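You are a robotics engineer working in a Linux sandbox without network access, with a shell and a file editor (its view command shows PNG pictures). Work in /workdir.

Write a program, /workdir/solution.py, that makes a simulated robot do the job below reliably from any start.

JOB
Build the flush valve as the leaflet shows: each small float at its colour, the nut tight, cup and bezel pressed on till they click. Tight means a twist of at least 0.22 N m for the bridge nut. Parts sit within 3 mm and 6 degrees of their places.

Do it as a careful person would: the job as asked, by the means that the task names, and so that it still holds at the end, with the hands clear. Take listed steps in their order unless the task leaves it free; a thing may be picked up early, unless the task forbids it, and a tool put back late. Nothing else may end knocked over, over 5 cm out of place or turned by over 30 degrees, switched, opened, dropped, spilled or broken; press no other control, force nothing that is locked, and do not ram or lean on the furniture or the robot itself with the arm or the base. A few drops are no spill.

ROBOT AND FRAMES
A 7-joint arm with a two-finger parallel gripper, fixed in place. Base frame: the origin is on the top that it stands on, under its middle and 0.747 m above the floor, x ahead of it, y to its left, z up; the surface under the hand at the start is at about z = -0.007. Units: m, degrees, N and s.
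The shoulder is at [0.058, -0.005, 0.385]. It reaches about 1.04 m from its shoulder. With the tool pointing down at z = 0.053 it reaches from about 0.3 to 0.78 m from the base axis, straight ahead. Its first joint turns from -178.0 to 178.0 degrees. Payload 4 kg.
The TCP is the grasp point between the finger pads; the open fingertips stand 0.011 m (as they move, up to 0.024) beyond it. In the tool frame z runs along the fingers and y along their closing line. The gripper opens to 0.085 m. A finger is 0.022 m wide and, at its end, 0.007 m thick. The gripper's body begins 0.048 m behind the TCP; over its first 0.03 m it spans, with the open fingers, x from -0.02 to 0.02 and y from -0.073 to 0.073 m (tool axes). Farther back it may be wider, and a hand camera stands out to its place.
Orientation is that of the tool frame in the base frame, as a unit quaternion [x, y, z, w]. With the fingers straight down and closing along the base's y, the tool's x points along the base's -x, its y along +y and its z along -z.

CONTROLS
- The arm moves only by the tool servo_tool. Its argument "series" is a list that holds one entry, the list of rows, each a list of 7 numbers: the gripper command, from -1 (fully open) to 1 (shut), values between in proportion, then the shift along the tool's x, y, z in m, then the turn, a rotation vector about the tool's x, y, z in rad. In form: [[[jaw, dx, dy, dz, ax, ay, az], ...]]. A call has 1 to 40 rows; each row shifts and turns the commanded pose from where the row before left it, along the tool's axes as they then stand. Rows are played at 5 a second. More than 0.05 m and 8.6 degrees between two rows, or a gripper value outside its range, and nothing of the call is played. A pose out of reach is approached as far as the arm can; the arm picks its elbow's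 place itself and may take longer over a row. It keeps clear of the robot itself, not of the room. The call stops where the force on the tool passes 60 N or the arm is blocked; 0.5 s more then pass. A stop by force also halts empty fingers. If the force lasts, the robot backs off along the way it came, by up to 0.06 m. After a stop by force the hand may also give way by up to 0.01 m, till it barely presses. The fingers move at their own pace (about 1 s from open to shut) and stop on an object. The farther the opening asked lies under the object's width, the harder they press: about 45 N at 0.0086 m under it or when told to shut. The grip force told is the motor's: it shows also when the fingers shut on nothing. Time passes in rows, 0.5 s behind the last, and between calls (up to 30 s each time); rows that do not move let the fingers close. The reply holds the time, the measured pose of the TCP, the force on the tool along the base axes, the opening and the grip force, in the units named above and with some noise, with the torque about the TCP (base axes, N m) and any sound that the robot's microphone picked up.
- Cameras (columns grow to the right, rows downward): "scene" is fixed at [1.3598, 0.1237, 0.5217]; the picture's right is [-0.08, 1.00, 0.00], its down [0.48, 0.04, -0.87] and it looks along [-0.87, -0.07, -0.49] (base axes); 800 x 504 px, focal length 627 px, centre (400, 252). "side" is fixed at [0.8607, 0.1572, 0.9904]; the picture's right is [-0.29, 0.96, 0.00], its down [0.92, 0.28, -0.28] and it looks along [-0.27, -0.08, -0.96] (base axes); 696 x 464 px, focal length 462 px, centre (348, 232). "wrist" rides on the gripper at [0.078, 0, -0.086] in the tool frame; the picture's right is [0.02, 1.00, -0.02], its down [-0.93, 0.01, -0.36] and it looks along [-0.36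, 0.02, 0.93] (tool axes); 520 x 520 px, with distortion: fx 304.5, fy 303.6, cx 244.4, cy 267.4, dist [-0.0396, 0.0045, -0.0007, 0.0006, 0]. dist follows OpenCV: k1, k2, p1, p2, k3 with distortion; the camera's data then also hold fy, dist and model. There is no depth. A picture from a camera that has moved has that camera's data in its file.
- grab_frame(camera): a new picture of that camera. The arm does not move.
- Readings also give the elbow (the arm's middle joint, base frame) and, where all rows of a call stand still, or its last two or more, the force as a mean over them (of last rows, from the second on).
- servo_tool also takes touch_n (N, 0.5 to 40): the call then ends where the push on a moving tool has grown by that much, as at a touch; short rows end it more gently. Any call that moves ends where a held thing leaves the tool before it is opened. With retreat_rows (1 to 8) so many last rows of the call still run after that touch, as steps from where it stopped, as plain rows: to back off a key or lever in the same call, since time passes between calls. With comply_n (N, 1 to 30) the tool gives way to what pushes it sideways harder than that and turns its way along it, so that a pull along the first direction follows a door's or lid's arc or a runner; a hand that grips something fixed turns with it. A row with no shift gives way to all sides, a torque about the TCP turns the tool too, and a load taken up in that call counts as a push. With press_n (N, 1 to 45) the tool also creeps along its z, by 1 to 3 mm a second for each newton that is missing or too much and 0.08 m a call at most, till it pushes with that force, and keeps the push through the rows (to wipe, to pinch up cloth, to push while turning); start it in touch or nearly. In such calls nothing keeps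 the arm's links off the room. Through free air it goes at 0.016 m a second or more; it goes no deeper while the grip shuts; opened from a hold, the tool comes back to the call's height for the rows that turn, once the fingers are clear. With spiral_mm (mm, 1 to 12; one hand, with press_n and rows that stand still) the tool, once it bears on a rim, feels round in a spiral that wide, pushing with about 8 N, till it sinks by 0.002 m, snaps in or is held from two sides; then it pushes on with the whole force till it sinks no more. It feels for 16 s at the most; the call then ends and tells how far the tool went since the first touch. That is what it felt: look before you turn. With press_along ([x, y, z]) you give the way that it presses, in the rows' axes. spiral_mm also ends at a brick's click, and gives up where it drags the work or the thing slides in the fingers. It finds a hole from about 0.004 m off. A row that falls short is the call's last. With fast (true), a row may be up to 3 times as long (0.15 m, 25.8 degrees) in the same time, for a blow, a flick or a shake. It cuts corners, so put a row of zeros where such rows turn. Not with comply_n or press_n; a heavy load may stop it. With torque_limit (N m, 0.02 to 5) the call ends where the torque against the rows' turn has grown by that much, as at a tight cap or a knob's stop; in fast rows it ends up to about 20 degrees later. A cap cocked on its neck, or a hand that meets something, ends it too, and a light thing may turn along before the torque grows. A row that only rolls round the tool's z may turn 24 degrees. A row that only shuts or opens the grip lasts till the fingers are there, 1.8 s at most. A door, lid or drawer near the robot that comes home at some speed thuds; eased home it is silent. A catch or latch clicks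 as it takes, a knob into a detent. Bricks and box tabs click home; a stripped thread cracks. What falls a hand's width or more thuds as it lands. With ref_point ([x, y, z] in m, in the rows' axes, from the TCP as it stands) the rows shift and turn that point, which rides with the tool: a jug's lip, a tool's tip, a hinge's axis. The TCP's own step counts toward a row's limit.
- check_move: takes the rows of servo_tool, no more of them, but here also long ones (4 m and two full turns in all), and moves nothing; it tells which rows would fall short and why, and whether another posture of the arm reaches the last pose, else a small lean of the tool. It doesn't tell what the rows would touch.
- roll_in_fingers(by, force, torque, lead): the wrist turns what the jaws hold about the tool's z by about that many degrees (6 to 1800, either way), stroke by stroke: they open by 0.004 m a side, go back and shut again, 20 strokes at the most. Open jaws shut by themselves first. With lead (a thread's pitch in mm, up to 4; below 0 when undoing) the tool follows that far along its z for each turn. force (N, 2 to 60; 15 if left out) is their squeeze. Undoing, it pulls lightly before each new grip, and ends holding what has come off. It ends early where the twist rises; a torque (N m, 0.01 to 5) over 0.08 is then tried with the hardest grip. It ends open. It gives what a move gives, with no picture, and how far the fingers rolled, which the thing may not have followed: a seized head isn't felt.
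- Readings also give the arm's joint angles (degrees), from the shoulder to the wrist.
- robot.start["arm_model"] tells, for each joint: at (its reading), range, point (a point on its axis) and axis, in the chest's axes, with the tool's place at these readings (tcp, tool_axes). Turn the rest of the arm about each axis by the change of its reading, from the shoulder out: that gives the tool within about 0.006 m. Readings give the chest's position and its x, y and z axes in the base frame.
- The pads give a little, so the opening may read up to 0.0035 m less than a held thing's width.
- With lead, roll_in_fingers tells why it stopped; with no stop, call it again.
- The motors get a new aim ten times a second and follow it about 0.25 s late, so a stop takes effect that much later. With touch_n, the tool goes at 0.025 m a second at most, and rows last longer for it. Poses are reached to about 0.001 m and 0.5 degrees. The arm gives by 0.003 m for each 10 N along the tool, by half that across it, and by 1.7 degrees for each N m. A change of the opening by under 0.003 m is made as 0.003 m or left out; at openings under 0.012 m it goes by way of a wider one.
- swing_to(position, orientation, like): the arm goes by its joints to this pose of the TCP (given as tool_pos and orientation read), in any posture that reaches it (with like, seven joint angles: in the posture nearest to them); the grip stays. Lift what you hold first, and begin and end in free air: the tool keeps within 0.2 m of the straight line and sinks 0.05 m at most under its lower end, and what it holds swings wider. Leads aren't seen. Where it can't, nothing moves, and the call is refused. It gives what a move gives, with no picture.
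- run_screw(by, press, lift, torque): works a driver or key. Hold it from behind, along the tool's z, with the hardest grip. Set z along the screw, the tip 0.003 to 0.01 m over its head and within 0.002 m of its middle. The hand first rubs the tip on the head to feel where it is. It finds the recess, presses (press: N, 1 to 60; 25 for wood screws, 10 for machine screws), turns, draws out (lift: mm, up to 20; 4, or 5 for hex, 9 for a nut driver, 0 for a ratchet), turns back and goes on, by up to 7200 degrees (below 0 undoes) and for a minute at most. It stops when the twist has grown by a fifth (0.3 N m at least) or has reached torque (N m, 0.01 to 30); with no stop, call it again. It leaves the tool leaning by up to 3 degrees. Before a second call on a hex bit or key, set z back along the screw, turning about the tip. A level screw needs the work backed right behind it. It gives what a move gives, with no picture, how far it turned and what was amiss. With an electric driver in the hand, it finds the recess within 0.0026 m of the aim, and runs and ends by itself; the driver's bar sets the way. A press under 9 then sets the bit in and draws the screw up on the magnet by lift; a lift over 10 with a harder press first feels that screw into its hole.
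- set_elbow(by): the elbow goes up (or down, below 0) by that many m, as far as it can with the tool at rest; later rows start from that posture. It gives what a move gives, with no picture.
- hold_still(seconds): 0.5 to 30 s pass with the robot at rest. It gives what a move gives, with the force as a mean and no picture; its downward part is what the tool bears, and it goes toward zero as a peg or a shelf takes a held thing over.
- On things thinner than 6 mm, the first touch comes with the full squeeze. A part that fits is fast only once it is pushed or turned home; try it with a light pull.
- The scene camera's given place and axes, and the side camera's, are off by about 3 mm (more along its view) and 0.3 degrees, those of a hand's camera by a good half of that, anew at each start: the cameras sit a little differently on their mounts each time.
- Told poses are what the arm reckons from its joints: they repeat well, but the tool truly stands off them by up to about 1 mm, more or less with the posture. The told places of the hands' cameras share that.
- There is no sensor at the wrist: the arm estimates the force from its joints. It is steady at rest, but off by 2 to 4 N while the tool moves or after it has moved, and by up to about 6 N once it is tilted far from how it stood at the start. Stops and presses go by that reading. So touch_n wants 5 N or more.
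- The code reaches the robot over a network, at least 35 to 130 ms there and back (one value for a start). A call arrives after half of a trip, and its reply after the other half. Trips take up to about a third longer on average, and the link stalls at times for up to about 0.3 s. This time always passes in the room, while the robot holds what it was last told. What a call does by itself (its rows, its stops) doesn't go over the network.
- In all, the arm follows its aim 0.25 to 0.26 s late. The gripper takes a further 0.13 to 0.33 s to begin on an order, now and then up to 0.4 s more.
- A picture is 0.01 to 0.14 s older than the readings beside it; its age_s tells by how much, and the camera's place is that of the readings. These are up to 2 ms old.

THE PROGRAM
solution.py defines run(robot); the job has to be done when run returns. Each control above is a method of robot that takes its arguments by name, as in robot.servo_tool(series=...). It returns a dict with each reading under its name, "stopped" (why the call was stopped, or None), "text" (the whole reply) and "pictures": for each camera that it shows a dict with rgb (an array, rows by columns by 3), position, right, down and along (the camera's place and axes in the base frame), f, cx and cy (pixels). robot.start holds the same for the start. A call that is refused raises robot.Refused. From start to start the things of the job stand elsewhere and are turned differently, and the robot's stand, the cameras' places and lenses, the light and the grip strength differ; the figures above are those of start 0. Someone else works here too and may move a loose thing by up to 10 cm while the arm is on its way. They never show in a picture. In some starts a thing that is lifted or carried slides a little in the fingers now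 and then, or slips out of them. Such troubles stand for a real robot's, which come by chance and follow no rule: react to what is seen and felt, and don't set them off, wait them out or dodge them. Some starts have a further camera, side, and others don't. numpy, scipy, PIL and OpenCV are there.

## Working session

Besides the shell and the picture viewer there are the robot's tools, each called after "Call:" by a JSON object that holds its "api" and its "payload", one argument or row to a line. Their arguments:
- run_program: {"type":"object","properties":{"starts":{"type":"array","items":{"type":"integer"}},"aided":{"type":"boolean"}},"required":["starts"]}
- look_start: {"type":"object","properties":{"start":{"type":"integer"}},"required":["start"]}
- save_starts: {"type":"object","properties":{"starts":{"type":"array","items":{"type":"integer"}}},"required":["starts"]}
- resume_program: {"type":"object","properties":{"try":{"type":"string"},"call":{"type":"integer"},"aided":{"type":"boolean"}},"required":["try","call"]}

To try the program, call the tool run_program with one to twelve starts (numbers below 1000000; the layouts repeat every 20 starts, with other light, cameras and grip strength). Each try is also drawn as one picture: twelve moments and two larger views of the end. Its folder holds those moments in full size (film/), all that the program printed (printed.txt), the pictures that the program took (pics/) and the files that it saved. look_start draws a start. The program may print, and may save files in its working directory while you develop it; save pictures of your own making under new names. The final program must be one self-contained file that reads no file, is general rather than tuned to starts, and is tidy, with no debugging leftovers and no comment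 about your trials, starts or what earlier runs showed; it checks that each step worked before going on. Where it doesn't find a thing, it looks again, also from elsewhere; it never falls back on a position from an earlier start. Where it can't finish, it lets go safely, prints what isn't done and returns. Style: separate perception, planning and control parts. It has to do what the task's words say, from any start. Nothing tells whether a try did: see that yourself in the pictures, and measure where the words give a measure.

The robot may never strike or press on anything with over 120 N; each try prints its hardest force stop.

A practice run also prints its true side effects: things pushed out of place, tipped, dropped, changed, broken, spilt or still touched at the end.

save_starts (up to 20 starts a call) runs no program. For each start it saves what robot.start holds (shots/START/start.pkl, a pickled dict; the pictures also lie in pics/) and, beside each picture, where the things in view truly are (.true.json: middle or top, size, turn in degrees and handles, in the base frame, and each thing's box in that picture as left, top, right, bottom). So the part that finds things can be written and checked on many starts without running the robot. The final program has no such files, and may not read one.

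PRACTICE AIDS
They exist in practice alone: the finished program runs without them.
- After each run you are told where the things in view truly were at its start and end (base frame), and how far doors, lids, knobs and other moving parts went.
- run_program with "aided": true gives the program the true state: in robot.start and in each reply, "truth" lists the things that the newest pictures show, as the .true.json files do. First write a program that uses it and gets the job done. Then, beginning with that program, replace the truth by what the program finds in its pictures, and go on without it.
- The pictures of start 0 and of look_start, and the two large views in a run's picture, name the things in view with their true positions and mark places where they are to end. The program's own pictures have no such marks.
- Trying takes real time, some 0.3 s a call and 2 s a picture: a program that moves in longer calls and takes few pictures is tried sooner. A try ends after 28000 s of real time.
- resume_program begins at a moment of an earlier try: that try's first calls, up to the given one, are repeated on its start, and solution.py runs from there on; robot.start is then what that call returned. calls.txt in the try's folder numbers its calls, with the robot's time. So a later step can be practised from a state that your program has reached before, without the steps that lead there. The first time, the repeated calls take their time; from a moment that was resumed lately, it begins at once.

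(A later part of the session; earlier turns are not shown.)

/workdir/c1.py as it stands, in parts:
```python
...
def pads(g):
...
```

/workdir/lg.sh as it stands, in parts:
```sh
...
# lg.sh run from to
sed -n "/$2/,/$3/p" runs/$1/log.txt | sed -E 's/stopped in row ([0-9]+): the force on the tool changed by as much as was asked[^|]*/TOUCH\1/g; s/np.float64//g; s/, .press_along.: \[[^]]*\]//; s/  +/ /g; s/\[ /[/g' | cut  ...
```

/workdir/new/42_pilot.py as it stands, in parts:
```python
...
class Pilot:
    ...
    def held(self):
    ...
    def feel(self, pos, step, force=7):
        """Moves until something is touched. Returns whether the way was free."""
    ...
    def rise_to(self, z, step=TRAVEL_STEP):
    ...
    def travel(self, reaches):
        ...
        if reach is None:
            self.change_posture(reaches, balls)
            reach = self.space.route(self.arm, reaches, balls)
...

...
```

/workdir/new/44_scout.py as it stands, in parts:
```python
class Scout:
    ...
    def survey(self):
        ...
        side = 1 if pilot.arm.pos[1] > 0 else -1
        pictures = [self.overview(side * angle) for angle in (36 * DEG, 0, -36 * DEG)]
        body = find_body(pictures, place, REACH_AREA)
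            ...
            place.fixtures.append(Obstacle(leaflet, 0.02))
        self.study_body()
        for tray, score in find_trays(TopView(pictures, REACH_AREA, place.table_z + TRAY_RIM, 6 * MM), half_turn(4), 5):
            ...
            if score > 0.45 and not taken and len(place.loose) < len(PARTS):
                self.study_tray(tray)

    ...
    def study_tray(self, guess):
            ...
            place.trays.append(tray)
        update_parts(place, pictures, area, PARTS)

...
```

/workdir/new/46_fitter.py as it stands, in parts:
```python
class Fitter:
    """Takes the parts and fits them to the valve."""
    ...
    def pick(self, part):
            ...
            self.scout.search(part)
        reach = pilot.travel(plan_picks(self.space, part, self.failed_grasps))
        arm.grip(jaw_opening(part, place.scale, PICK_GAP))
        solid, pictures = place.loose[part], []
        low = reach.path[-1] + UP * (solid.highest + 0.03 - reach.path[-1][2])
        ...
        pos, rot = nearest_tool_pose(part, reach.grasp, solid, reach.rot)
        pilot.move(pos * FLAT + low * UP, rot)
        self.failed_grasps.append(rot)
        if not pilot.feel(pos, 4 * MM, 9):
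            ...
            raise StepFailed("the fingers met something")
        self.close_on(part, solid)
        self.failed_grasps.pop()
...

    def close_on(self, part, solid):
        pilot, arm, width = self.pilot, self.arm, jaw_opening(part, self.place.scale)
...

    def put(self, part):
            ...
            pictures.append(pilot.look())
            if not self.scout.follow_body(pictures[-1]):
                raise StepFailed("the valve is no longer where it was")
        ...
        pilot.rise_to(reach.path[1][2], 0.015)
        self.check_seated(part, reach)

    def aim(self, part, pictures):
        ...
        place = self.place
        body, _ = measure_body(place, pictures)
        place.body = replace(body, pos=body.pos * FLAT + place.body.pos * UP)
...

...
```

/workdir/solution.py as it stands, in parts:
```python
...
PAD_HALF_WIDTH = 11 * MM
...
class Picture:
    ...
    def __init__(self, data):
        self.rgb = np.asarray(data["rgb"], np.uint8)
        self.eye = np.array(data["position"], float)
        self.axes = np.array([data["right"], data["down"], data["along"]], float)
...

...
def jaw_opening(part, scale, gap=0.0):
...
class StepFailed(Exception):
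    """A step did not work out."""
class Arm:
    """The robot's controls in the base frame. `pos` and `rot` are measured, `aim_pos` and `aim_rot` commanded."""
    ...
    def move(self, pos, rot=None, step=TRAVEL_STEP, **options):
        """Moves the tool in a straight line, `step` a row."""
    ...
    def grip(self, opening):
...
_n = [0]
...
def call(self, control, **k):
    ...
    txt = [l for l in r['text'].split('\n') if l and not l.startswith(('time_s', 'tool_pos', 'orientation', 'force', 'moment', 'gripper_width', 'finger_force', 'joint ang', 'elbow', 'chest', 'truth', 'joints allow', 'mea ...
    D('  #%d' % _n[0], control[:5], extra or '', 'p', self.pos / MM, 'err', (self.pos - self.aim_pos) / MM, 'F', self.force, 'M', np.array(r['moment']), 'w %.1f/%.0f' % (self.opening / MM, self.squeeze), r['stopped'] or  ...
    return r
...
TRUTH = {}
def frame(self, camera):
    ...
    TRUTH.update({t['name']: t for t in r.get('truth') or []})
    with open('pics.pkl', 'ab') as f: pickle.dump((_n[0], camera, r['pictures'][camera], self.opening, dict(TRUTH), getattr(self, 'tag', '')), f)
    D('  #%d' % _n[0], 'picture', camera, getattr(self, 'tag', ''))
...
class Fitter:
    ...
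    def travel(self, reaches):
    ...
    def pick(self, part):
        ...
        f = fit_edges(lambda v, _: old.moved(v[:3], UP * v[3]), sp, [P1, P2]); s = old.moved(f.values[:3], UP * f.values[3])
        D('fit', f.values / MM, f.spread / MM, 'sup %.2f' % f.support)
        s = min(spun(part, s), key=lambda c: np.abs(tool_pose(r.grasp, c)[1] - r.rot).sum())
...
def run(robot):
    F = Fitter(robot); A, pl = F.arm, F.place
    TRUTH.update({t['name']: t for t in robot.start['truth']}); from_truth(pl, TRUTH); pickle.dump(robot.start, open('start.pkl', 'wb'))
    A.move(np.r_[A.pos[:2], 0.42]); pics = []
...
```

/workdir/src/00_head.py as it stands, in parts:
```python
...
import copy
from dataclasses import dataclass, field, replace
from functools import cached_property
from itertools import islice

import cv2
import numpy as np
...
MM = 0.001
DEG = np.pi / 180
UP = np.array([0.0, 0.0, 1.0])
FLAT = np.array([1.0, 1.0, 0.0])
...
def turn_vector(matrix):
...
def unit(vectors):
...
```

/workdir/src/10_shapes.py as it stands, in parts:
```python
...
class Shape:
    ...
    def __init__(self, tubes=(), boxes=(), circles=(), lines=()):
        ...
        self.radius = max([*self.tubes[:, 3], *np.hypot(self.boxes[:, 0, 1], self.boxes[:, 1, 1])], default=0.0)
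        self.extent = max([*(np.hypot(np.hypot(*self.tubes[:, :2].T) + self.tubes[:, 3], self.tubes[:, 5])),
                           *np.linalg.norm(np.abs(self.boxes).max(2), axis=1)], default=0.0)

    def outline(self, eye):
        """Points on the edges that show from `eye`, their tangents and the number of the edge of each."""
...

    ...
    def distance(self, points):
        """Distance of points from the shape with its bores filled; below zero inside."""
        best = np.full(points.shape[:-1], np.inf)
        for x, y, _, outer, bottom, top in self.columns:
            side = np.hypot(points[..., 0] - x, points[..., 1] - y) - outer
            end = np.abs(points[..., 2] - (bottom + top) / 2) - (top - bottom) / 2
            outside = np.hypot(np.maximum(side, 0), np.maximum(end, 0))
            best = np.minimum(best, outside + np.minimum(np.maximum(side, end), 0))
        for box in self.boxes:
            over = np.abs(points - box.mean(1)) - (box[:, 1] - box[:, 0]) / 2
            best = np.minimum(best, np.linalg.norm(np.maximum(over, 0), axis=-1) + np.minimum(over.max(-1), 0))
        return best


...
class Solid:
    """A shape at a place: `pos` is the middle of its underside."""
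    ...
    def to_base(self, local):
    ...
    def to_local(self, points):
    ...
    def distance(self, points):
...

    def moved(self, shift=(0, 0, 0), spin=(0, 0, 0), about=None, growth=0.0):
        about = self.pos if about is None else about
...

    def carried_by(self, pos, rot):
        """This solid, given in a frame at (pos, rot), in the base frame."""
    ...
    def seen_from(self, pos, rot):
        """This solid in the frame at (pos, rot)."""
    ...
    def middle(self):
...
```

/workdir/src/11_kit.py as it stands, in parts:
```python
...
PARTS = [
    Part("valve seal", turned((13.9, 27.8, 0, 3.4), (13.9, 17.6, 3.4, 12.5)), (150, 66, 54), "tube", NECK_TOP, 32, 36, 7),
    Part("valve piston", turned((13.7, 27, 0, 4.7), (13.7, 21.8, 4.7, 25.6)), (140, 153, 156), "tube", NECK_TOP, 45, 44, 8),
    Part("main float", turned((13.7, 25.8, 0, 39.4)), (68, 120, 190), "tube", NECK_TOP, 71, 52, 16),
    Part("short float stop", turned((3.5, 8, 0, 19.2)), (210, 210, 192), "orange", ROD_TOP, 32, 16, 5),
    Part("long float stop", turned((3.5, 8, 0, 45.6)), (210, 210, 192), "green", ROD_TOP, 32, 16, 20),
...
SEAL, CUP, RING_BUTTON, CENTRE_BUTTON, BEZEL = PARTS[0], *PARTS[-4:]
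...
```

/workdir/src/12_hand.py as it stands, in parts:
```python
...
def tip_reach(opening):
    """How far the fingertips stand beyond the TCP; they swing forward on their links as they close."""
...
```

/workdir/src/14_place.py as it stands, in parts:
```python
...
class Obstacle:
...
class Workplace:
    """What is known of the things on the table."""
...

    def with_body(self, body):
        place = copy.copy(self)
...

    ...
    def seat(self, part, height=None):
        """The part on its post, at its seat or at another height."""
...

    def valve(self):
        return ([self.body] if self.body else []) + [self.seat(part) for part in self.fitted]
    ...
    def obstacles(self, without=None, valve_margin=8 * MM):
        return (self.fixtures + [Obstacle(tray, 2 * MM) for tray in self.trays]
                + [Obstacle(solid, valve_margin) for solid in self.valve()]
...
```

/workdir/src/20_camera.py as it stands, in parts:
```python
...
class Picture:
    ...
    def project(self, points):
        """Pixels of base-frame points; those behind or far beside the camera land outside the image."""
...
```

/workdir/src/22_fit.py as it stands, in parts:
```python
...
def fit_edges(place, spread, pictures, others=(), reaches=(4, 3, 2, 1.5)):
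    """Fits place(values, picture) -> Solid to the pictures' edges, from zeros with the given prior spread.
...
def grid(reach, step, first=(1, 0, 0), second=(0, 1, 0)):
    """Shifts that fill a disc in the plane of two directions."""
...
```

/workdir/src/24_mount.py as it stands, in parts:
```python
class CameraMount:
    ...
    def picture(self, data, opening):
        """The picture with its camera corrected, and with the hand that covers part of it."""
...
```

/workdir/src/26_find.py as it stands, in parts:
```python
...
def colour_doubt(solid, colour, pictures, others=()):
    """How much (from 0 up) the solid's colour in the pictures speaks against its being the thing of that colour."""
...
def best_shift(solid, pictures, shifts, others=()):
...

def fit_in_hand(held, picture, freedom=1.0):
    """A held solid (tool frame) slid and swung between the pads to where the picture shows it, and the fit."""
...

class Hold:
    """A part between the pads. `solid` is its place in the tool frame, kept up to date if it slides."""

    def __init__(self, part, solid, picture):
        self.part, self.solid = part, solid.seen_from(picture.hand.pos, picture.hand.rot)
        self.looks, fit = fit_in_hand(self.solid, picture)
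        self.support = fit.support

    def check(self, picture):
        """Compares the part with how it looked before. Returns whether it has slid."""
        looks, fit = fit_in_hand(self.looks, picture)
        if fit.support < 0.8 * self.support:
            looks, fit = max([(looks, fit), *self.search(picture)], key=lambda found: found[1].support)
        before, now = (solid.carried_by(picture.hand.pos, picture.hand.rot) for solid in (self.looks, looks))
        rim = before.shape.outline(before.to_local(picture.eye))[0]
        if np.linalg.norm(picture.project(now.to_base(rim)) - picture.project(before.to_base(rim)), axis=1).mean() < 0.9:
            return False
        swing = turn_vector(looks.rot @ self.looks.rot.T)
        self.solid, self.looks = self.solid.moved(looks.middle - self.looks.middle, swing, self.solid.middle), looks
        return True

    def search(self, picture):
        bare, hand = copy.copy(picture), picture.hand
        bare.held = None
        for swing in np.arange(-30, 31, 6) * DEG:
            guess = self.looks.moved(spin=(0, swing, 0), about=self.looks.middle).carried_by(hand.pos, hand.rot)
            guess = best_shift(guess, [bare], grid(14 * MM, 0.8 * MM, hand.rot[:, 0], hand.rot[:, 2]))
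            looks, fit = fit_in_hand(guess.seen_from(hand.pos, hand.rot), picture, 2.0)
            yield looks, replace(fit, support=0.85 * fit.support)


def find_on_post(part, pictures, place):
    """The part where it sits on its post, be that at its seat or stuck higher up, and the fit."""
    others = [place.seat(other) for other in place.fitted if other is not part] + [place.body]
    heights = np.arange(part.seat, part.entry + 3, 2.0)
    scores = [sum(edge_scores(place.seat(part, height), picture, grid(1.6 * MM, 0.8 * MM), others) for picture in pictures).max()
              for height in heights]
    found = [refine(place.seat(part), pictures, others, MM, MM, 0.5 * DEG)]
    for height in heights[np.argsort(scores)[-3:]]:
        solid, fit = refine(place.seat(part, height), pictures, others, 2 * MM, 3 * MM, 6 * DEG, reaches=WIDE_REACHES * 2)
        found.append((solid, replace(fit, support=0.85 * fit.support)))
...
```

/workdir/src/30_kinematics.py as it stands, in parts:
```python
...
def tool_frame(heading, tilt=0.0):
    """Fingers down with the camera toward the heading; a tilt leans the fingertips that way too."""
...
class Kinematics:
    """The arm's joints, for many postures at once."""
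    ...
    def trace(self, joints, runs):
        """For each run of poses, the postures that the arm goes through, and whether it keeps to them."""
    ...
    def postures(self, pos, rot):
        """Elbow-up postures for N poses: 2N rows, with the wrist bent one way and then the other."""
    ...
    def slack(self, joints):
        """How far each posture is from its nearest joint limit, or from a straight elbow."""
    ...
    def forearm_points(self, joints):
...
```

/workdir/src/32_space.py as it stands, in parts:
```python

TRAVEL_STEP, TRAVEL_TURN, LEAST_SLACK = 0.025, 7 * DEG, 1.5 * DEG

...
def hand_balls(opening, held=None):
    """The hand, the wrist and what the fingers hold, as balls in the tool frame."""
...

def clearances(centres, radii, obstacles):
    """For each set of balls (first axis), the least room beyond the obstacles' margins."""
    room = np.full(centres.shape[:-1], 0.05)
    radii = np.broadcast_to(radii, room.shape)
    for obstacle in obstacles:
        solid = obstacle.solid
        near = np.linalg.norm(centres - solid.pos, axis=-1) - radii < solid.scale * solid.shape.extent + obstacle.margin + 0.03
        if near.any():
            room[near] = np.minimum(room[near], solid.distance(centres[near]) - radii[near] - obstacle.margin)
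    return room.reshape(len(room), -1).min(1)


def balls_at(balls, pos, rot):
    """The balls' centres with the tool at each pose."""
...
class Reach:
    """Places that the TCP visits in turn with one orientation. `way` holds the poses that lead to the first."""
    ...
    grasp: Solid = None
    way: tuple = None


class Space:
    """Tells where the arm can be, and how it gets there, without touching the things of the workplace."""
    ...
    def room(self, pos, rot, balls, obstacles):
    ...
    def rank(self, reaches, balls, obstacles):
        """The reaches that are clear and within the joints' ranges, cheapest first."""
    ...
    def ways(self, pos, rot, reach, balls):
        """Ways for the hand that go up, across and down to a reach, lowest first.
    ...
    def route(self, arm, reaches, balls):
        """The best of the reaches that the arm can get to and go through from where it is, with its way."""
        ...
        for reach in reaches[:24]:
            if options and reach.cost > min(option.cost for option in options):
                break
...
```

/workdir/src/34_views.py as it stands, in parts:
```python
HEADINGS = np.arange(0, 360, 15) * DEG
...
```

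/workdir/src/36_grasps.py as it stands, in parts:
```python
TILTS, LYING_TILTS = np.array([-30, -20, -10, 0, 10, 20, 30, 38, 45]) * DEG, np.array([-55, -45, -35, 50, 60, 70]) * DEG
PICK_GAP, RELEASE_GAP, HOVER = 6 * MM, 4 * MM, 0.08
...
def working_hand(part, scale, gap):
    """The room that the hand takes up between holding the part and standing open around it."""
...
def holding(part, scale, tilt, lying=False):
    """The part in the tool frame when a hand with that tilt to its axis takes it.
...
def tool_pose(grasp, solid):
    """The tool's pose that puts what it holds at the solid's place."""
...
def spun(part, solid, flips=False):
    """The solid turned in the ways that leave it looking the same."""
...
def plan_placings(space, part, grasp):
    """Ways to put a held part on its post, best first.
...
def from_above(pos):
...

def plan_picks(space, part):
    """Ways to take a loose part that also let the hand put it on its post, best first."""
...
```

View /workdir/v/a.png

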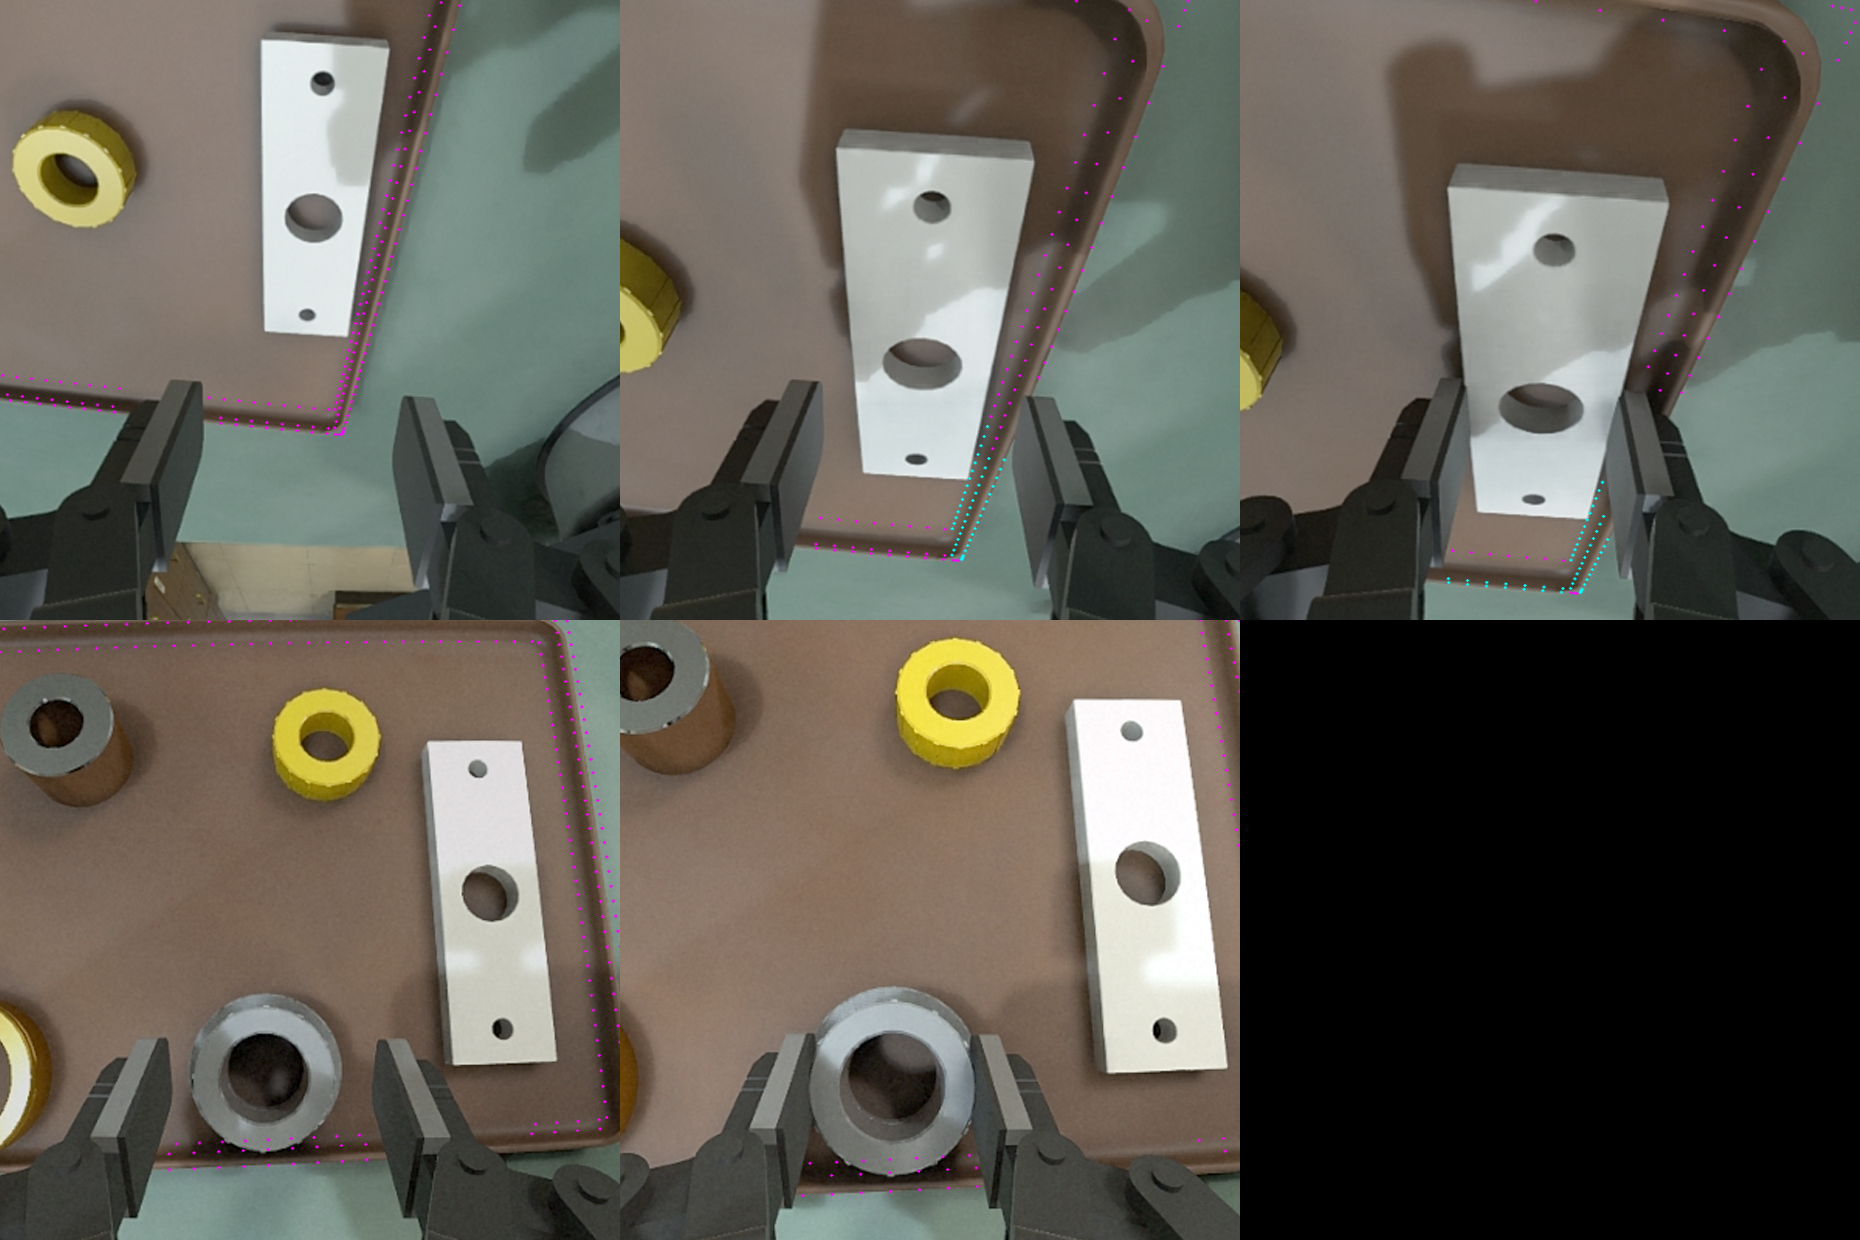

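```bash
cd /workdir && mv new/*.py src/ && python3 - <<'E'
p='src/36_grasps.py'; s=open(p).read()
a=s.index('def plan_picks')
s=s[:a]+'''def grasp_choices(part, scale, lying):
    """Ways to hold a part, each with its cost, cheapest first: at any tilt, also higher up or off its middle."""
    shifts = [(0, 0, 0)]
    if not part.is_round:
        shifts += [(along, 0, 0) for along in (-20, 20, -40, 40)]
    elif not lying and part.grip_height < 10 and part is not SEAL:
        shifts += [(0, 0, 11 - part.grip_height)]
    choices = []
    for tilt in LYING_TILTS if lying else TILTS:
        grasp = holding(part, scale, tilt, lying)
        for shift in shifts:
            cost = abs(tilt - part.best_tilt) / (15 * DEG) + abs(shift[0]) / 20 + shift[2] / 3
            choices.append((cost, grasp.moved(-grasp.rot @ shift * MM)))
    return sorted(choices, key=lambda choice: choice[0])


def pick_obstacles(place, part):
    return place.obstacles(part, 2 * MM if place.is_on_valve(place.loose[part]) else 8 * MM)


def plan_picks(space, part, failed):
    """Ways to take a loose part that also let the hand put it on its post, best first.

    Hand orientations like those that have failed before come last.
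    """
    place, options = space.place, []
    lying = place.loose[part].lean > 45 * DEG
    for cost, grasp in grasp_choices(part, place.scale, lying):
        if options and cost > options[0].cost:
            break
        picks, poses = [], [tool_pose(grasp, solid) for solid in spun(part, place.loose[part], flips=lying)]
        for gap, pinch in ((PICK_GAP, 0), (2 * MM, 2)):
            reaches = [Reach(from_above(pos), rot, grasp=grasp, gap=gap,
                             cost=cost + pinch + 10 * abs(rot[2, 1]) + 3 * sum((rot * bad).sum() > 2.8 for bad in failed))
                       for pos, rot in poses]
            picks += space.rank(reaches, working_hand(part, place.scale, gap), pick_obstacles(place, part))
        for placing in plan_placings(space, part, grasp)[:1] if picks else ():
            options += [replace(pick, cost=pick.cost + placing.cost) for pick in picks]
        options.sort(key=lambda option: option.cost)
    return options


def pick_is_clear(space, part, reach):
    balls = working_hand(part, space.place.scale, reach.gap)
    return space.room(reach.path, reach.rot, balls, pick_obstacles(space.place, part)).min() > -1.5 * MM


def plan_drags(space, part):
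    """Ways to draw a hemmed-in part into the open, with a corner of the shut fingertips in its bore."""
    solid, obstacles = space.place.loose[part], space.place.obstacles(part)
    if solid.lean > 10 * DEG or part.post != "tube" or part is CENTRE_BUTTON or space.place.is_on_valve(solid):
        return []
    rim, shifts = solid.to_base(solid.shape.outline(UP)[0]), grid(0.02, 0.005)
    shift = shifts[clearances(rim + shifts[:, None], 0.0, obstacles).argmax()]
    reaches = []
    for heading in HEADINGS:
        for tilt in (35 * DEG, -30 * DEG):
            rot = tool_frame(heading, tilt)
            corner = rot @ (-np.copysign(PAD_HALF_WIDTH, tilt), 0, tip_reach(0))
            pos = solid.top - 3.5 * MM * UP - corner - 1.5 * MM * unit(rot[:, 2] * FLAT)
            reaches.append(Reach(np.array([pos + HOVER * UP, pos, pos + shift]), rot))
    return space.rank(reaches, hand_balls(0), obstacles)


def plan_presses(space, part):
    """The opening that sets both fingertips on a fitted part's rim, and ways to come down on it."""
    place = space.place
    opening = (part.shape.tubes[-1, 2:4].sum() - 7 * MM) * place.scale
    opening = max(opening, 44.6 * MM * place.scale) if part is BEZEL else opening
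    pos = place.seat(part).top + tip_reach(opening) * UP
    reaches = [Reach(np.array([pos + 0.03 * UP, pos]), tool_frame(heading)) for heading in HEADINGS]
    return opening, space.rank(reaches, hand_balls(opening), place.fixtures)


def plan_set_downs(space, part, grasp, near):
    """Ways to stand a held part on a free spot near the given solid, or else to lay it down as that lies."""
    place, reaches = space.place, []
    for shift in grid(0.06, 0.03):
        ground = place.ground(near.middle + shift)
        upright = Solid(part.shape, near.middle * FLAT + shift + UP * ground, scale=place.scale)
        for cost, spot in enumerate([upright, near.moved(shift + UP * (ground - place.ground(near.middle)))]):
            for solid in spun(part, spot.moved(MM * UP), flips=True):
                pos, rot = tool_pose(grasp, solid)
                if rot[2, 2] < -0.5:
                    reaches.append(Reach(from_above(pos), rot, 3 * cost + np.linalg.norm(shift) / 0.03))
    return space.rank(reaches, np.r_[working_hand(part, place.scale, PICK_GAP), hand_balls(0, grasp)], place.obstacles())
'''
open(p,'w').write(s)
p='src/32_space.py'; s=open(p).read()
s=s.replace("    way: tuple = None\n","    gap: float = 0.0\n    way: tuple = None\n")
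s+='''
    def postures_over(self, reaches, height, balls):
        """Poses high over the reaches, each with a posture from which the arm has a way to them."""
        for reach in reaches[:12]:
            pos = self.EASY_RADIUS * unit(reach.path[0] * FLAT) + height * UP
            for joints, arrived in zip(*self.kinematics.postures(pos[None], reach.rot[None])):
                arm = SimpleNamespace(aim_pos=pos, aim_rot=reach.rot, joints=joints)
                if arrived and self.kinematics.slack(joints[None])[0] > 0 and self.route(arm, [reach], balls):
                    yield pos, reach.rot, joints
'''
open(p,'w').write(s)
p='src/14_place.py'; s=open(p).read()
s=s.replace("Obstacle(tray, 2 * MM)","Obstacle(tray, 0.5 * MM)")
s=s.replace('''    def with_body''','''    def measure_by(self, body):
        """Takes the kit's size and the table's height from the valve's body."""
        self.body, self.scale, self.table_z = body, body.scale, body.pos[2]

    def with_body''')
s=s.replace('''    def valve(self):''','''    def is_on_valve(self, solid):
        return self.body.distance(solid.middle[None])[0] < 0.02 and solid.middle[2] > self.table_z + 0.03

    def valve(self):''')
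open(p,'w').write(s)
p='src/00_head.py'; s=open(p).read()
s=s.replace("from dataclasses","from contextlib import suppress\nfrom dataclasses").replace("from itertools import islice\n","from itertools import islice\nfrom types import SimpleNamespace\n")
open(p,'w').write(s)
p='src/26_find.py'; s=open(p).read()
a=s.index('def fit_in_hand'); b=s.index('def find_on_post')
hold='''

class Hold:
    """A part between the pads. `solid` is its place in the tool frame, kept up to date if it slides.

    A fit in the hand alone is a little off, so `looks` keeps such a fit and only a change of it counts.
    """

    def __init__(self, part, solid, picture):
        self.part, self.solid = part, solid.seen_from(picture.hand.pos, picture.hand.rot)
        self.looks, self.support = self.fit(self.solid, picture)

    @staticmethod
    def fit(guess, picture, freedom=1.0):
        """The guess slid and swung between the pads to where the picture shows it, and its support."""
        def slid(values):
            return guess.moved(values[:3], (0, values[3], 0), guess.middle)

        fit = fit_edges(lambda values, _: slid(values).carried_by(picture.hand.pos, picture.hand.rot),
                        np.array([MM, 0.1 * MM, MM, 0.7 * DEG]) * freedom, [picture])
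        return slid(fit.values), fit.support

    def follow(self, picture):
        """Follows the part if it has slid. Returns whether it is still in the hand."""
        hand = picture.hand
        looks, support = self.fit(self.looks, picture)
        for swing in np.arange(-30, 31, 5) * DEG if support < 0.85 * self.support else ():
            guess = self.looks.moved(spin=(0, swing, 0), about=self.looks.middle).carried_by(hand.pos, hand.rot)
            guess = best_shift(guess, [picture], grid(14 * MM, 0.8 * MM, hand.rot[:, 0], hand.rot[:, 2]))
            other, other_support = self.fit(guess.seen_from(hand.pos, hand.rot), picture, 3.0)
            if other_support - 0.1 - abs(swing) / 5 > support:
                looks, support = other, other_support - 0.1 - abs(swing) / 5
        before, now = (solid.carried_by(hand.pos, hand.rot) for solid in (self.looks, looks))
        if support - colour_doubt(now, self.part.colour, [picture]) < 0.25 * self.support:
            return False
        rim = before.shape.outline(before.to_local(picture.eye))[0]
        if np.linalg.norm(picture.project(now.to_base(rim)) - picture.project(before.to_base(rim)), axis=1).mean() > 1.0:
            swing = turn_vector(looks.rot @ self.looks.rot.T)
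            self.solid, self.looks = self.solid.moved(looks.middle - self.looks.middle, swing, self.solid.middle), looks
        return True
'''
open('src/28_hold.py','w').write(hold)
s=s[:a]+s[b:]+'''

def is_seated(solid, seat):
    return abs(solid.pos[2] - seat.pos[2]) < 3 * MM and solid.lean < 5 * DEG
'''
open(p,'w').write(s)
E
cat > p1.py <<'E'
from dv import *
import time,sys,types
exec(open('truthplace.py').read())
for s in map(int,sys.argv[1:]):
    d,T=load(s); T={**load(s%100)[1],**load(s%100+100)[1],**T}; pl=Workplace(); from_truth(pl,T); K=Kinematics(d); S=Space(K,pl); out=[]; t=time.time()
    A=types.SimpleNamespace(joints=np.radians(d['joint angles']),aim_pos=np.array(d['tool_pos']),aim_rot=Rotation.from_quat(d['orientation']).as_matrix())
    def go(R,balls):
        r=S.route(A,R,balls)
        if r is None:
            print('no route from',np.degrees(A.joints).round(),len(R),[len(list(islice(S.ways(A.aim_pos,A.aim_rot,x,balls),6))) for x in R[:24]])
            for x in R[:3]:
                w=list(islice(S.ways(A.aim_pos,A.aim_rot,x,balls),2))
                for q,ok in K.trace(A.joints,[(np.r_[a,x.path],np.r_[b,[x.rot]*len(x.path)]) for a,b in w]): k=K.slack(q).argmin(); print('   ',ok,np.degrees(q[k]).round(),clearances(K.forearm_points(q),0.055,pl.obstacles()).min())
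            for A.aim_pos,A.aim_rot,A.joints in S.postures_over(R,0.4,balls): print('  swing to',np.degrees(A.joints).round()); break
            r=S.route(A,R,balls)
            if r is None: return None
        A.joints=K.trace(A.joints,[r.way])[0][0][-1]; A.aim_pos,A.aim_rot=r.path[0],r.rot; return r
    for p in PARTS:
        R=plan_picks(S,p,[])
        if not R: out.append('  NONE   ')
        else:
            r=go(R,hand_balls(0.06)); del pl.loose[p]
            P=r and go(plan_placings(S,p,r.grasp),hand_balls(0.04,r.grasp))
            if not P: out.append(' NOROUTE%d'%bool(r))
            else:
                tilt=np.degrees(np.arcsin(r.rot[2,0])); slide=(P.grasp.carried_by(P.path[-1],P.rot).pos[2]-pl.seat(p).pos[2])/MM
                out.append('%3.0f/%2.0f/%2.0f'%(tilt,slide,r.cost)+'*'*(r.gap<0.004))
        pl.loose.pop(p,0); pl.fitted.append(p)
    print('%2d'%s,' '.join(out),'%.0fs'%(time.time()-t),flush=True)
E
export OMP_NUM_THREADS=1 OPENBLAS_NUM_THREADS=1; (python3 p1.py 0 1 2 > v/p1a.txt 2>&1 &  python3 -m cProfile -o v/prof p1.py 6 7 10 > v/p1b.txt 2>&1; wait); cat v/p1a.txt v/p1b.txt; python3 -c "
import pstats; pstats.Stats('v/prof').sort_stats('cumtime').print_stats(16)" | tail -20 | cut -c1-130
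```

```text
 0  38/ 0/ 5  30/30/ 4  30/ 0/ 2  38/ 0/ 5  20/ 0/ 4  20/ 0/ 4  10/ 0/ 3  10/-0/ 7   0/-0/ 4  30/ 0/ 1  30/ 3/ 3  30/10/ 3  30/ 0/ 5 93s
 1  30/38/ 6  30/24/ 3  30/ 0/ 2  30/ 0/ 6  30/-0/ 4  30/ 0/ 3  30/-0/ 2   NONE      0/ 0/ 4  30/ 0/ 1  30/ 3/ 3  30/10/ 3  30/ 0/ 4 83s
 2  38/ 7/ 5  45/ 0/ 4  30/14/ 3 -20/ 0/10  20/ 0/ 4  10/24/ 4  10/ 0/ 2   0/ 0/ 7   0/ 0/ 4  30/ 0/ 1  30/ 3/ 4  30/11/ 2  30/ 0/ 4 101s
 6  38/ 4/ 4  30/32/ 3  30/-0/ 3  30/ 1/ 5  30/ 0/ 3  30/-0/ 2  30/ 0/ 2   0/-0/10*   0/-0/ 4  30/ 0/ 1  30/ 3/ 3  30/10/ 3  30/ 0/ 4 100s
 7  30/38/ 6  30/25/ 4  30/ 0/ 3  20/ 0/ 6  20/ 0/ 6  20/ 0/ 3   0/ 0/ 4  10/ 0/12*   0/ 0/ 6  30/ 0/ 1  30/ 3/ 3  30/10/ 3  30/ 0/ 4 124s
10  38/ 7/ 5  30/32/ 3  30/-0/ 4  20/12/ 5  10/33/ 5  30/ 0/ 4 -10/ 0/ 4   0/ 0/ 6   0/ 0/ 4  30/ 0/ 1  30/ 3/ 3  30/11/ 3  30/ 0/ 4 93s

   ncalls  tottime  percall  cumtime  percall filename:lineno(function)
    405/1    0.004    0.000  316.800  316.800 {built-in method builtins.exec}
        1    0.011    0.011  316.800  316.800 p1.py:1(<module>)
    30237    0.567    0.000  208.585    0.007 /workdir/src/32_space.py:86(room)
    34131   41.387    0.001  207.007    0.006 /workdir/src/32_space.py:28(clearances)
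       39    0.083    0.002  155.925    3.998 /workdir/src/36_grasps.py:98(plan_picks)
       78    0.003    0.000  148.869    1.909 p1.py:7(go)
       78    0.071    0.001  146.705    1.881 /workdir/src/32_space.py:123(route)
      432    0.480    0.001  114.812    0.266 /workdir/src/36_grasps.py:51(plan_placings)
  2824197  104.114    0.000  104.114    0.000 {method 'reduce' of 'numpy.ufunc' objects}
   136584    1.011    0.000   92.560    0.001 /workdir/src/10_shapes.py:117(distance)
   136584   39.164    0.000   85.804    0.001 /workdir/src/10_shapes.py:86(distance)
     4543    0.248    0.000   79.755    0.018 /workdir/src/32_space.py:102(ways)
     1322    0.228    0.000   77.510    0.059 /workdir/src/32_space.py:91(rank)
    43035    3.152    0.000   77.397    0.002 /workdir/src/30_kinematics.py:41(follow)
      727    0.139    0.000   64.738    0.089 /workdir/src/30_kinematics.py:54(trace)
```

```bash
cd /workdir && python3 - <<'E'
p='src/32_space.py'; s=open(p).read()
a=s.index('def clearances'); b=s.index('def balls_at')
s=s[:a]+'''def clearances(centres, radii, obstacles):
    """For each set of balls (first axis), the least room beyond the obstacles' margins."""
    radii, points = np.broadcast_to(radii, centres.shape[:-1]).ravel(), centres.reshape(-1, 3)
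    room, lows, highs = np.full(len(points), AMPLE_ROOM), points.T - radii, points.T + radii
    for obstacle in obstacles:
        low, high = obstacle.solid.bounds(obstacle.margin + AMPLE_ROOM)
        near = np.flatnonzero(np.all([(highs[k] > low[k]) & (lows[k] < high[k]) for k in range(3)], 0))
        if len(near):
            room[near] = np.minimum(room[near], obstacle.solid.distance(points[near]) - radii[near] - obstacle.margin)
    return room.reshape(len(centres), -1).min(1)


'''+s[b:]
s=s.replace("TRAVEL_STEP, TRAVEL_TURN, LEAST_SLACK = 0.025, 7 * DEG, 1.5 * DEG","TRAVEL_STEP, TRAVEL_TURN, LEAST_SLACK, AMPLE_ROOM = 0.025, 7 * DEG, 1.5 * DEG, 0.02")
s=s.replace("if options and reach.cost > min(option.cost for option in options):","if options and reach.cost > min(option.cost for option in options) - 0.8:")
open(p,'w').write(s)
p='src/10_shapes.py'; s=open(p).read()
a=s.index('        self.extent = '); b=s.index('    def outline')
s=s[:a]+'''        spans = [*self.boxes, *([(x - r, x + r), (y - r, y + r), (bottom, top)] for x, y, _, r, bottom, top in self.columns)]
        self.corners = np.array([corner for span in spans for corner in product(*span)])

'''+s[b:]
s=s.replace('''        best = np.full(points.shape[:-1], np.inf)
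        for x, y, _, outer, bottom, top in self.columns:
            side = np.hypot(points[..., 0] - x, points[..., 1] - y) - outer
            end = np.abs(points[..., 2] - (bottom + top) / 2) - (top - bottom) / 2
            outside = np.hypot(np.maximum(side, 0), np.maximum(end, 0))
            best = np.minimum(best, outside + np.minimum(np.maximum(side, end), 0))
        for box in self.boxes:
            over = np.abs(points - box.mean(1)) - (box[:, 1] - box[:, 0]) / 2
            best = np.minimum(best, np.linalg.norm(np.maximum(over, 0), axis=-1) + np.minimum(over.max(-1), 0))
        return best
''','''        px, py, pz = along = np.ascontiguousarray(points.T)
        overs = [np.array([np.sqrt((px - x) ** 2 + (py - y) ** 2) - outer, np.maximum(bottom - pz, pz - top)])
                 for x, y, _, outer, bottom, top in self.columns]
        overs += [np.maximum(box[:, :1] - along, along - box[:, 1:]) for box in self.boxes]
        return np.min([np.sqrt((np.maximum(over, 0) ** 2).sum(0)) + np.minimum(over.max(0), 0) for over in overs], 0)
''')
s=s.replace('''    def moved(self''','''    def bounds(self, margin):
        corners = self.to_base(self.shape.corners)
        return corners.min(0) - margin, corners.max(0) + margin

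    def moved(self''')
open(p,'w').write(s)
p='src/00_head.py'; s=open(p).read(); s=s.replace("import islice","import islice, product"); open(p,'w').write(s)
p='src/46_fitter.py'; s=open(p).read()
s=s.replace('''        reach = pilot.travel(plan_picks(self.space, part, self.failed_grasps))
        arm.grip(jaw_opening(part, place.scale, PICK_GAP))
''','''        picks = plan_picks(self.space, part, self.failed_grasps)
        if not picks:
            self.drag_clear(part)
            picks = plan_picks(self.space, part, self.failed_grasps)
        reach = pilot.travel(picks)
        arm.grip(jaw_opening(part, place.scale, reach.gap))
''')
s=s.replace('''        pilot.move(pos * FLAT + low * UP, rot)
        self.failed''','''        (pilot.settle if reach.gap < PICK_GAP else pilot.move)(pos * FLAT + low * UP, rot)
        self.failed''')
s=s.replace('''    def close_on(''','''    def drag_clear(self, part):
        pilot, solid = self.pilot, self.place.loose[part]
        above, hooked, end = pilot.travel(plan_drags(self.space, part)).path
        self.arm.grip(0)
        if pilot.feel(hooked, 5 * MM) and pilot.feel(end, 2 * MM):
            self.place.loose[part] = solid.moved(end - hooked)
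        pilot.rise_to(above[2])

    def close_on(''')
open(p,'w').write(s)
E
cat > dbg.py <<'E'

import pickle, time, traceback
np.set_printoptions(precision=2, suppress=True, linewidth=200)
_log = open('log.txt', 'w'); _n = [0]; TRUTH = {}; _tag = ['']; _pl = [None]
def D(*a): print(*a, file=_log, flush=True)
_call = Arm.call
def call(self, control, **k):
    try: r = _call(self, control, **k); _n[0] += 1
    except self.robot.Refused as e: D('  REFUSED', control, e); raise
    extra = ','.join('%s=%s' % (a, b) for a, b in k.items() if a not in ('series', 'position', 'orientation', 'like'))
    st = (r['stopped'] or '').replace('the force on the tool changed by as much as was asked', 'TOUCH')[:90]
    D('  #%d' % _n[0], control[:5], extra, 'p', (self.pos / MM).round(1), 'e', ((self.pos - self.aim_pos) / MM).round(1), 'F', self.force, 'Mz', r['moment'][2], 'w %.1f/%.0f' % (self.opening / MM, self.squeeze), st, r.get('heard') or '')
    if r.get('heard') and r['heard'] != 'snap': print('HEARD', r['heard'], _n[0])
    return r
Arm.call = call
def frame(self, camera):
    r = self.robot.grab_frame(camera=camera); _n[0] += 1
    TRUTH.update({t['name']: t for t in r.get('truth') or []})
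    who = [f.name for f in traceback.extract_stack() if f.name in ('overview', 'study_body', 'study_tray', 'search', 'follow_body', 'pick', 'close_on', 'put', 'insert', 'check_seated', 'press', 'inspect')]
    tag = (who[-1] if who else '') + ' ' + _tag[0]
    with open('pics.pkl', 'ab') as f: pickle.dump((_n[0], camera, r['pictures'][camera], self.opening, dict(TRUTH), tag, state()), f)
    D('  #%d' % _n[0], 'picture', tag, 't=%.0f' % r['time_s'])
    return r['pictures'][camera]
Arm.frame = frame
def state():
    P = _pl[0]; pl = P.place; so = lambda s: s and (s.pos, s.rot, s.scale)
    return dict(table_z=pl.table_z, scale=pl.scale, body=so(pl.body), posts=dict(pl.posts), loose={p.name: so(s) for p, s in pl.loose.items()}, fitted=[p.name for p in pl.fitted],
                trays=[(t.shape.boxes.max((0, 2))[:2], t.pos, t.rot) for t in pl.trays], leaflet=[so(o.solid) for o in pl.fixtures[1:]], mount=(P.mount.eye, P.mount.axes),
                hold=P.hold and (P.hold.part.name, so(P.hold.solid), so(P.hold.looks), P.hold.support), joints=P.arm.joints)
def wrapf(owner, name, after):
    f = owner[name] if isinstance(owner, dict) else getattr(owner, name)
    def g(*a, **k):
        pre = a[0].solid if name == 'follow' else None
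        r = f(*a, **k); after(r, *a, **({'pre': pre} if pre else {})); return r
    owner.__setitem__(name, g) if isinstance(owner, dict) else setattr(owner, name, g)
def terr(name, s):
    t = TRUTH.get(name); return '' if not t else 'TRUE d%s tilt %s' % (((np.array(t['centre']) - s.middle) / MM).round(1), t['tilt'])
G = globals()
wrapf(Pilot, '__init__', lambda r, s, robot: (_pl.__setitem__(0, s), pickle.dump(robot.start, open('start.pkl', 'wb'))))
wrapf(Pilot, 'travel', lambda r, s, R: D('travel n=%d cost %.1f tilt %.0f gap %.0f q' % (len(R), r.cost, np.degrees(np.arcsin(r.rot[2, 0])), r.gap / MM), np.degrees(s.arm.joints).round()))
wrapf(Pilot, 'change_posture', lambda r, *a: print('SWING', _n[0]))
wrapf(Fitter, 'drag_clear', lambda r, *a: print('DRAG', _n[0]))
wrapf(Scout, 'survey', lambda r, s: (D('survey scale %.3f z %.1f' % (s.place.scale, s.place.table_z / MM), s.place.posts), (len(s.place.loose), len(s.place.trays), len(s.place.fixtures)) != (13, 2, 2) and print('SURVEY', len(s.place.loose), len(s.place.trays), len(s.place.fixtures))))
wrapf(G, 'measure_body', lambda r, pl, P: D('body', len(P), (r[1].values[:3] / MM), (r[1].values[3:] / DEG), 'sup %.2f' % r[1].support))
wrapf(G, 'find_on_post', lambda r, part, P, pl: D('on post', part.name, (r[0].pos - pl.seat(part).pos) / MM, 'lean %.1f sup %.2f' % (r[0].lean / DEG, r[1].support), terr(part.name, pl.seat(part))))
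wrapf(G, 'update_parts', lambda r, pl, *a: D('parts seen', len(r), 'known', len(pl.loose), 'missing', [p.name for p in a[2] if p not in pl.loose], [(p.name, terr(p.name, s)) for p, s in r.items() if p.name in TRUTH and np.linalg.norm(TRUTH[p.name]['centre'] - s.middle) > 0.004]))
wrapf(Hold, 'follow', lambda r, h, P, pre: D('hold', r, 'sup %.2f/%.2f' % (h.fit(h.looks, P)[1], h.support), '' if pre is h.solid else 'SLID %s %.1f' % ((h.solid.middle - pre.middle) @ pre.rot / MM, turn_vector(h.solid.rot @ pre.rot.T)[1] / DEG), terr(h.part.name, h.solid.carried_by(P.hand.pos, P.hand.rot))))
wrapf(Pilot, 'feel', lambda r, s, *a: s.hold and D('felt', r, 'part at', (s.place.body.to_local(s.held().pos) / MM).round(1)))
_fit = Fitter.fit
def fit(self, part): _tag[0] = part.name; D('=====', part.name, 'cpu %.0f' % time.process_time()); _fit(self, part)
Fitter.fit = fit
_init = StepFailed.__init__
StepFailed.__init__ = lambda s, m: (D('FAILED', m), _init(s, m + ' #%d' % _n[0]))[0]
E
cat > b.sh <<'E'
#!/bin/bash
cd /workdir; cat src/*.py "$@" > solution.py; python3 -m pyflakes solution.py 2>/dev/null; python3 -c "exec(open('solution.py').read())"; wc -l solution.py
E
chmod +x b.sh; ./b.sh dbg.py; export OMP_NUM_THREADS=1 OPENBLAS_NUM_THREADS=1; python3 p1.py 7
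```

```text
1910 solution.py
 7  30/38/ 6  38/-0/ 4  30/ 0/ 3  20/ 0/ 6  20/ 0/ 6  20/ 0/ 3  10/ 0/ 4  10/ 0/12*   0/ 0/ 6  30/ 0/ 1  30/ 3/ 4  30/10/ 3  30/ 0/ 4 22s
```

Call:
{"api": "run_program", "payload": {
  "starts": [1,16],
  "aided": true
}}

```text
start 1: the program crashed; ended at 8 s after 3 calls; force stops 0; side effects: none; picture: runs/012_start1/film.png
truly, at the start (base frame, m): flush valve body middle [0.519, -0.114, 0.077], turned -86.0 degrees; valve seal middle [0.841, -0.283, 0.009], turned 129.0 degrees; valve piston middle [0.754, -0.216, 0.015], turned -155.0 degrees; main float middle [0.343, 0.15, 0.022], turned 180.0 degrees; long float stop middle [0.513, 0.128, 0.024], turned 69.0 degrees; half flush float middle [0.683, -0.377, 0.016], turned 127.0 degrees; short float stop middle [0.693, -0.218, 0.012], turned -29.0 degrees; full flush float middle [0.611, -0.321, 0.016], turned 121.0 degrees; valve bridge middle [0.292, 0.029, 0.007], turned -56.0 degrees; ring button middle [0.445, 0.057, 0.015], turned 107.0 degrees; centre button middle [0.685, -0.269, 0.019], turned -165.0 degrees; bridge nut middle [0.367, 0.064, 0.009], turned -109.0 degrees; button cup middle [0.755, -0.353, 0.017], turned -2.0 degrees; button bezel middle [0.419, 0.208, 0.01], turned -131.0 degrees; flush valve leaflet middle [0.372, -0.338, 0.131], turned 122.0 degrees; float tray middle [0.735, -0.301, 0.005], turned 129.0 degrees
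truly, at the end (base frame, m): flush valve body middle [0.519, -0.114, 0.077], turned -86.0 degrees; valve seal middle [0.841, -0.283, 0.009], turned 129.0 degrees; valve piston middle [0.754, -0.216, 0.015], turned -155.0 degrees; main float middle [0.343, 0.15, 0.022], turned 180.0 degrees; long float stop middle [0.513, 0.128, 0.024], turned 69.0 degrees; half flush float middle [0.683, -0.377, 0.016], turned 127.0 degrees; short float stop middle [0.693, -0.218, 0.012], turned -29.0 degrees; full flush float middle [0.611, -0.321, 0.016], turned 121.0 degrees; valve bridge middle [0.292, 0.029, 0.007], turned -56.0 degrees; ring button middle [0.445, 0.057, 0.015], turned 107.0 degrees; centre button middle [0.685, -0.269, 0.019], turned -165.0 degrees; bridge nut middle [0.367, 0.064, 0.009], turned -109.0 degrees; button cup middle [0.755, -0.353, 0.017], turned -2.0 degrees; button bezel middle [0.419, 0.208, 0.01], turned -131.0 degrees; flush valve leaflet middle [0.372, -0.338, 0.131], turned 122.0 degrees
Traceback (most recent call last):
  File "solution.py", line 1846, in run
    scout.survey()
    ~~~~~~~~~~~~^^
  File "solution.py", line 1891, in g
    r = f(*a, **k); after(r, *a, **({'pre': pre} if pre else {})); return r
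  File "solution.py", line 1541, in survey
    pictures = [self.overview(side * angle) for angle in (36 * DEG, 0, -36 * DEG)]
                ~~~~~~~~~~~~~^^^^^^^^^^^^^^
  File "solution.py", line 1562, in overview
    return self.pilot.view(0.48 * outward + 0.57 * UP, 0.58 * outward)
           ~~~~~~~~~~~~~~~^^^^^^^^^^^^^^^^^^^^^^^^^^^^^^^^^^^^^^^^^^^^
  File "solution.py", line 1523, in view
    return self.look()
           ~~~~~~~~~^^
  File "solution.py", line 1437, in look
    data = self.arm.frame("wrist")
  File "solution.py", line 1879, in frame
    D('  #%d' % _n[0], 'picture', tag, 't=%.0f' % r['time_s'])
                                                  ~^^^^^^^^^^
KeyError: 'time_s'

start 16: the program crashed; ended at 7 s after 3 calls; force stops 0; side effects: none; picture: runs/012_start16/film.png
truly, at the start (base frame, m): flush valve body middle [0.519, 0.375, 0.081], turned -129.0 degrees; valve seal middle [0.506, 0.059, 0.004], turned 84.0 degrees; valve piston middle [0.494, 0.141, 0.011], turned 118.0 degrees; main float middle [0.415, 0.667, 0.018], turned -93.0 degrees; long float stop middle [0.417, 0.169, 0.021], turned 135.0 degrees; half flush float middle [0.32, 0.073, 0.012], turned -87.0 degrees; short float stop middle [0.468, 0.185, 0.008], turned -120.0 degrees; full flush float middle [0.33, 0.188, 0.012], turned 108.0 degrees; valve bridge middle [0.363, 0.596, 0.002], turned -83.0 degrees; ring button middle [0.49, 0.553, 0.011], turned 131.0 degrees; centre button middle [0.561, 0.616, 0.015], turned -128.0 degrees; bridge nut middle [0.444, 0.586, 0.005], turned -84.0 degrees; button cup middle [0.418, 0.077, 0.013], turned -121.0 degrees; button bezel middle [0.494, 0.684, 0.005], turned -4.0 degrees; flush valve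 leaflet middle [0.16, 0.424, 0.126], turned 94.0 degrees
truly, at the end (base frame, m): flush valve body middle [0.519, 0.375, 0.081], turned -129.0 degrees; valve seal middle [0.506, 0.059, 0.004], turned 84.0 degrees; valve piston middle [0.494, 0.141, 0.011], turned 118.0 degrees; main float middle [0.415, 0.667, 0.018], turned -93.0 degrees; long float stop middle [0.417, 0.169, 0.021], turned 135.0 degrees; half flush float middle [0.32, 0.073, 0.012], turned -87.0 degrees; short float stop middle [0.468, 0.185, 0.008], turned -120.0 degrees; full flush float middle [0.33, 0.188, 0.012], turned 108.0 degrees; valve bridge middle [0.363, 0.596, 0.002], turned -83.0 degrees; ring button middle [0.49, 0.553, 0.011], turned 131.0 degrees; centre button middle [0.561, 0.616, 0.015], turned -128.0 degrees; bridge nut middle [0.444, 0.586, 0.005], turned -84.0 degrees; button cup middle [0.418, 0.077, 0.013], turned -121.0 degrees; button bezel middle [0.494, 0.684, 0.005], turned -4.0 degrees
Traceback (most recent call last):
  File "solution.py", line 1846, in run
    scout.survey()
    ~~~~~~~~~~~~^^
  File "solution.py", line 1891, in g
    r = f(*a, **k); after(r, *a, **({'pre': pre} if pre else {})); return r
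  File "solution.py", line 1541, in survey
    pictures = [self.overview(side * angle) for angle in (36 * DEG, 0, -36 * DEG)]
                ~~~~~~~~~~~~~^^^^^^^^^^^^^^
  File "solution.py", line 1562, in overview
    return self.pilot.view(0.48 * outward + 0.57 * UP, 0.58 * outward)
           ~~~~~~~~~~~~~~~^^^^^^^^^^^^^^^^^^^^^^^^^^^^^^^^^^^^^^^^^^^^
  File "solution.py", line 1523, in view
    return self.look()
           ~~~~~~~~~^^
  File "solution.py", line 1437, in look
    data = self.arm.frame("wrist")
  File "solution.py", line 1879, in frame
    D('  #%d' % _n[0], 'picture', tag, 't=%.0f' % r['time_s'])
                                                  ~^^^^^^^^^^
KeyError: 'time_s'
```

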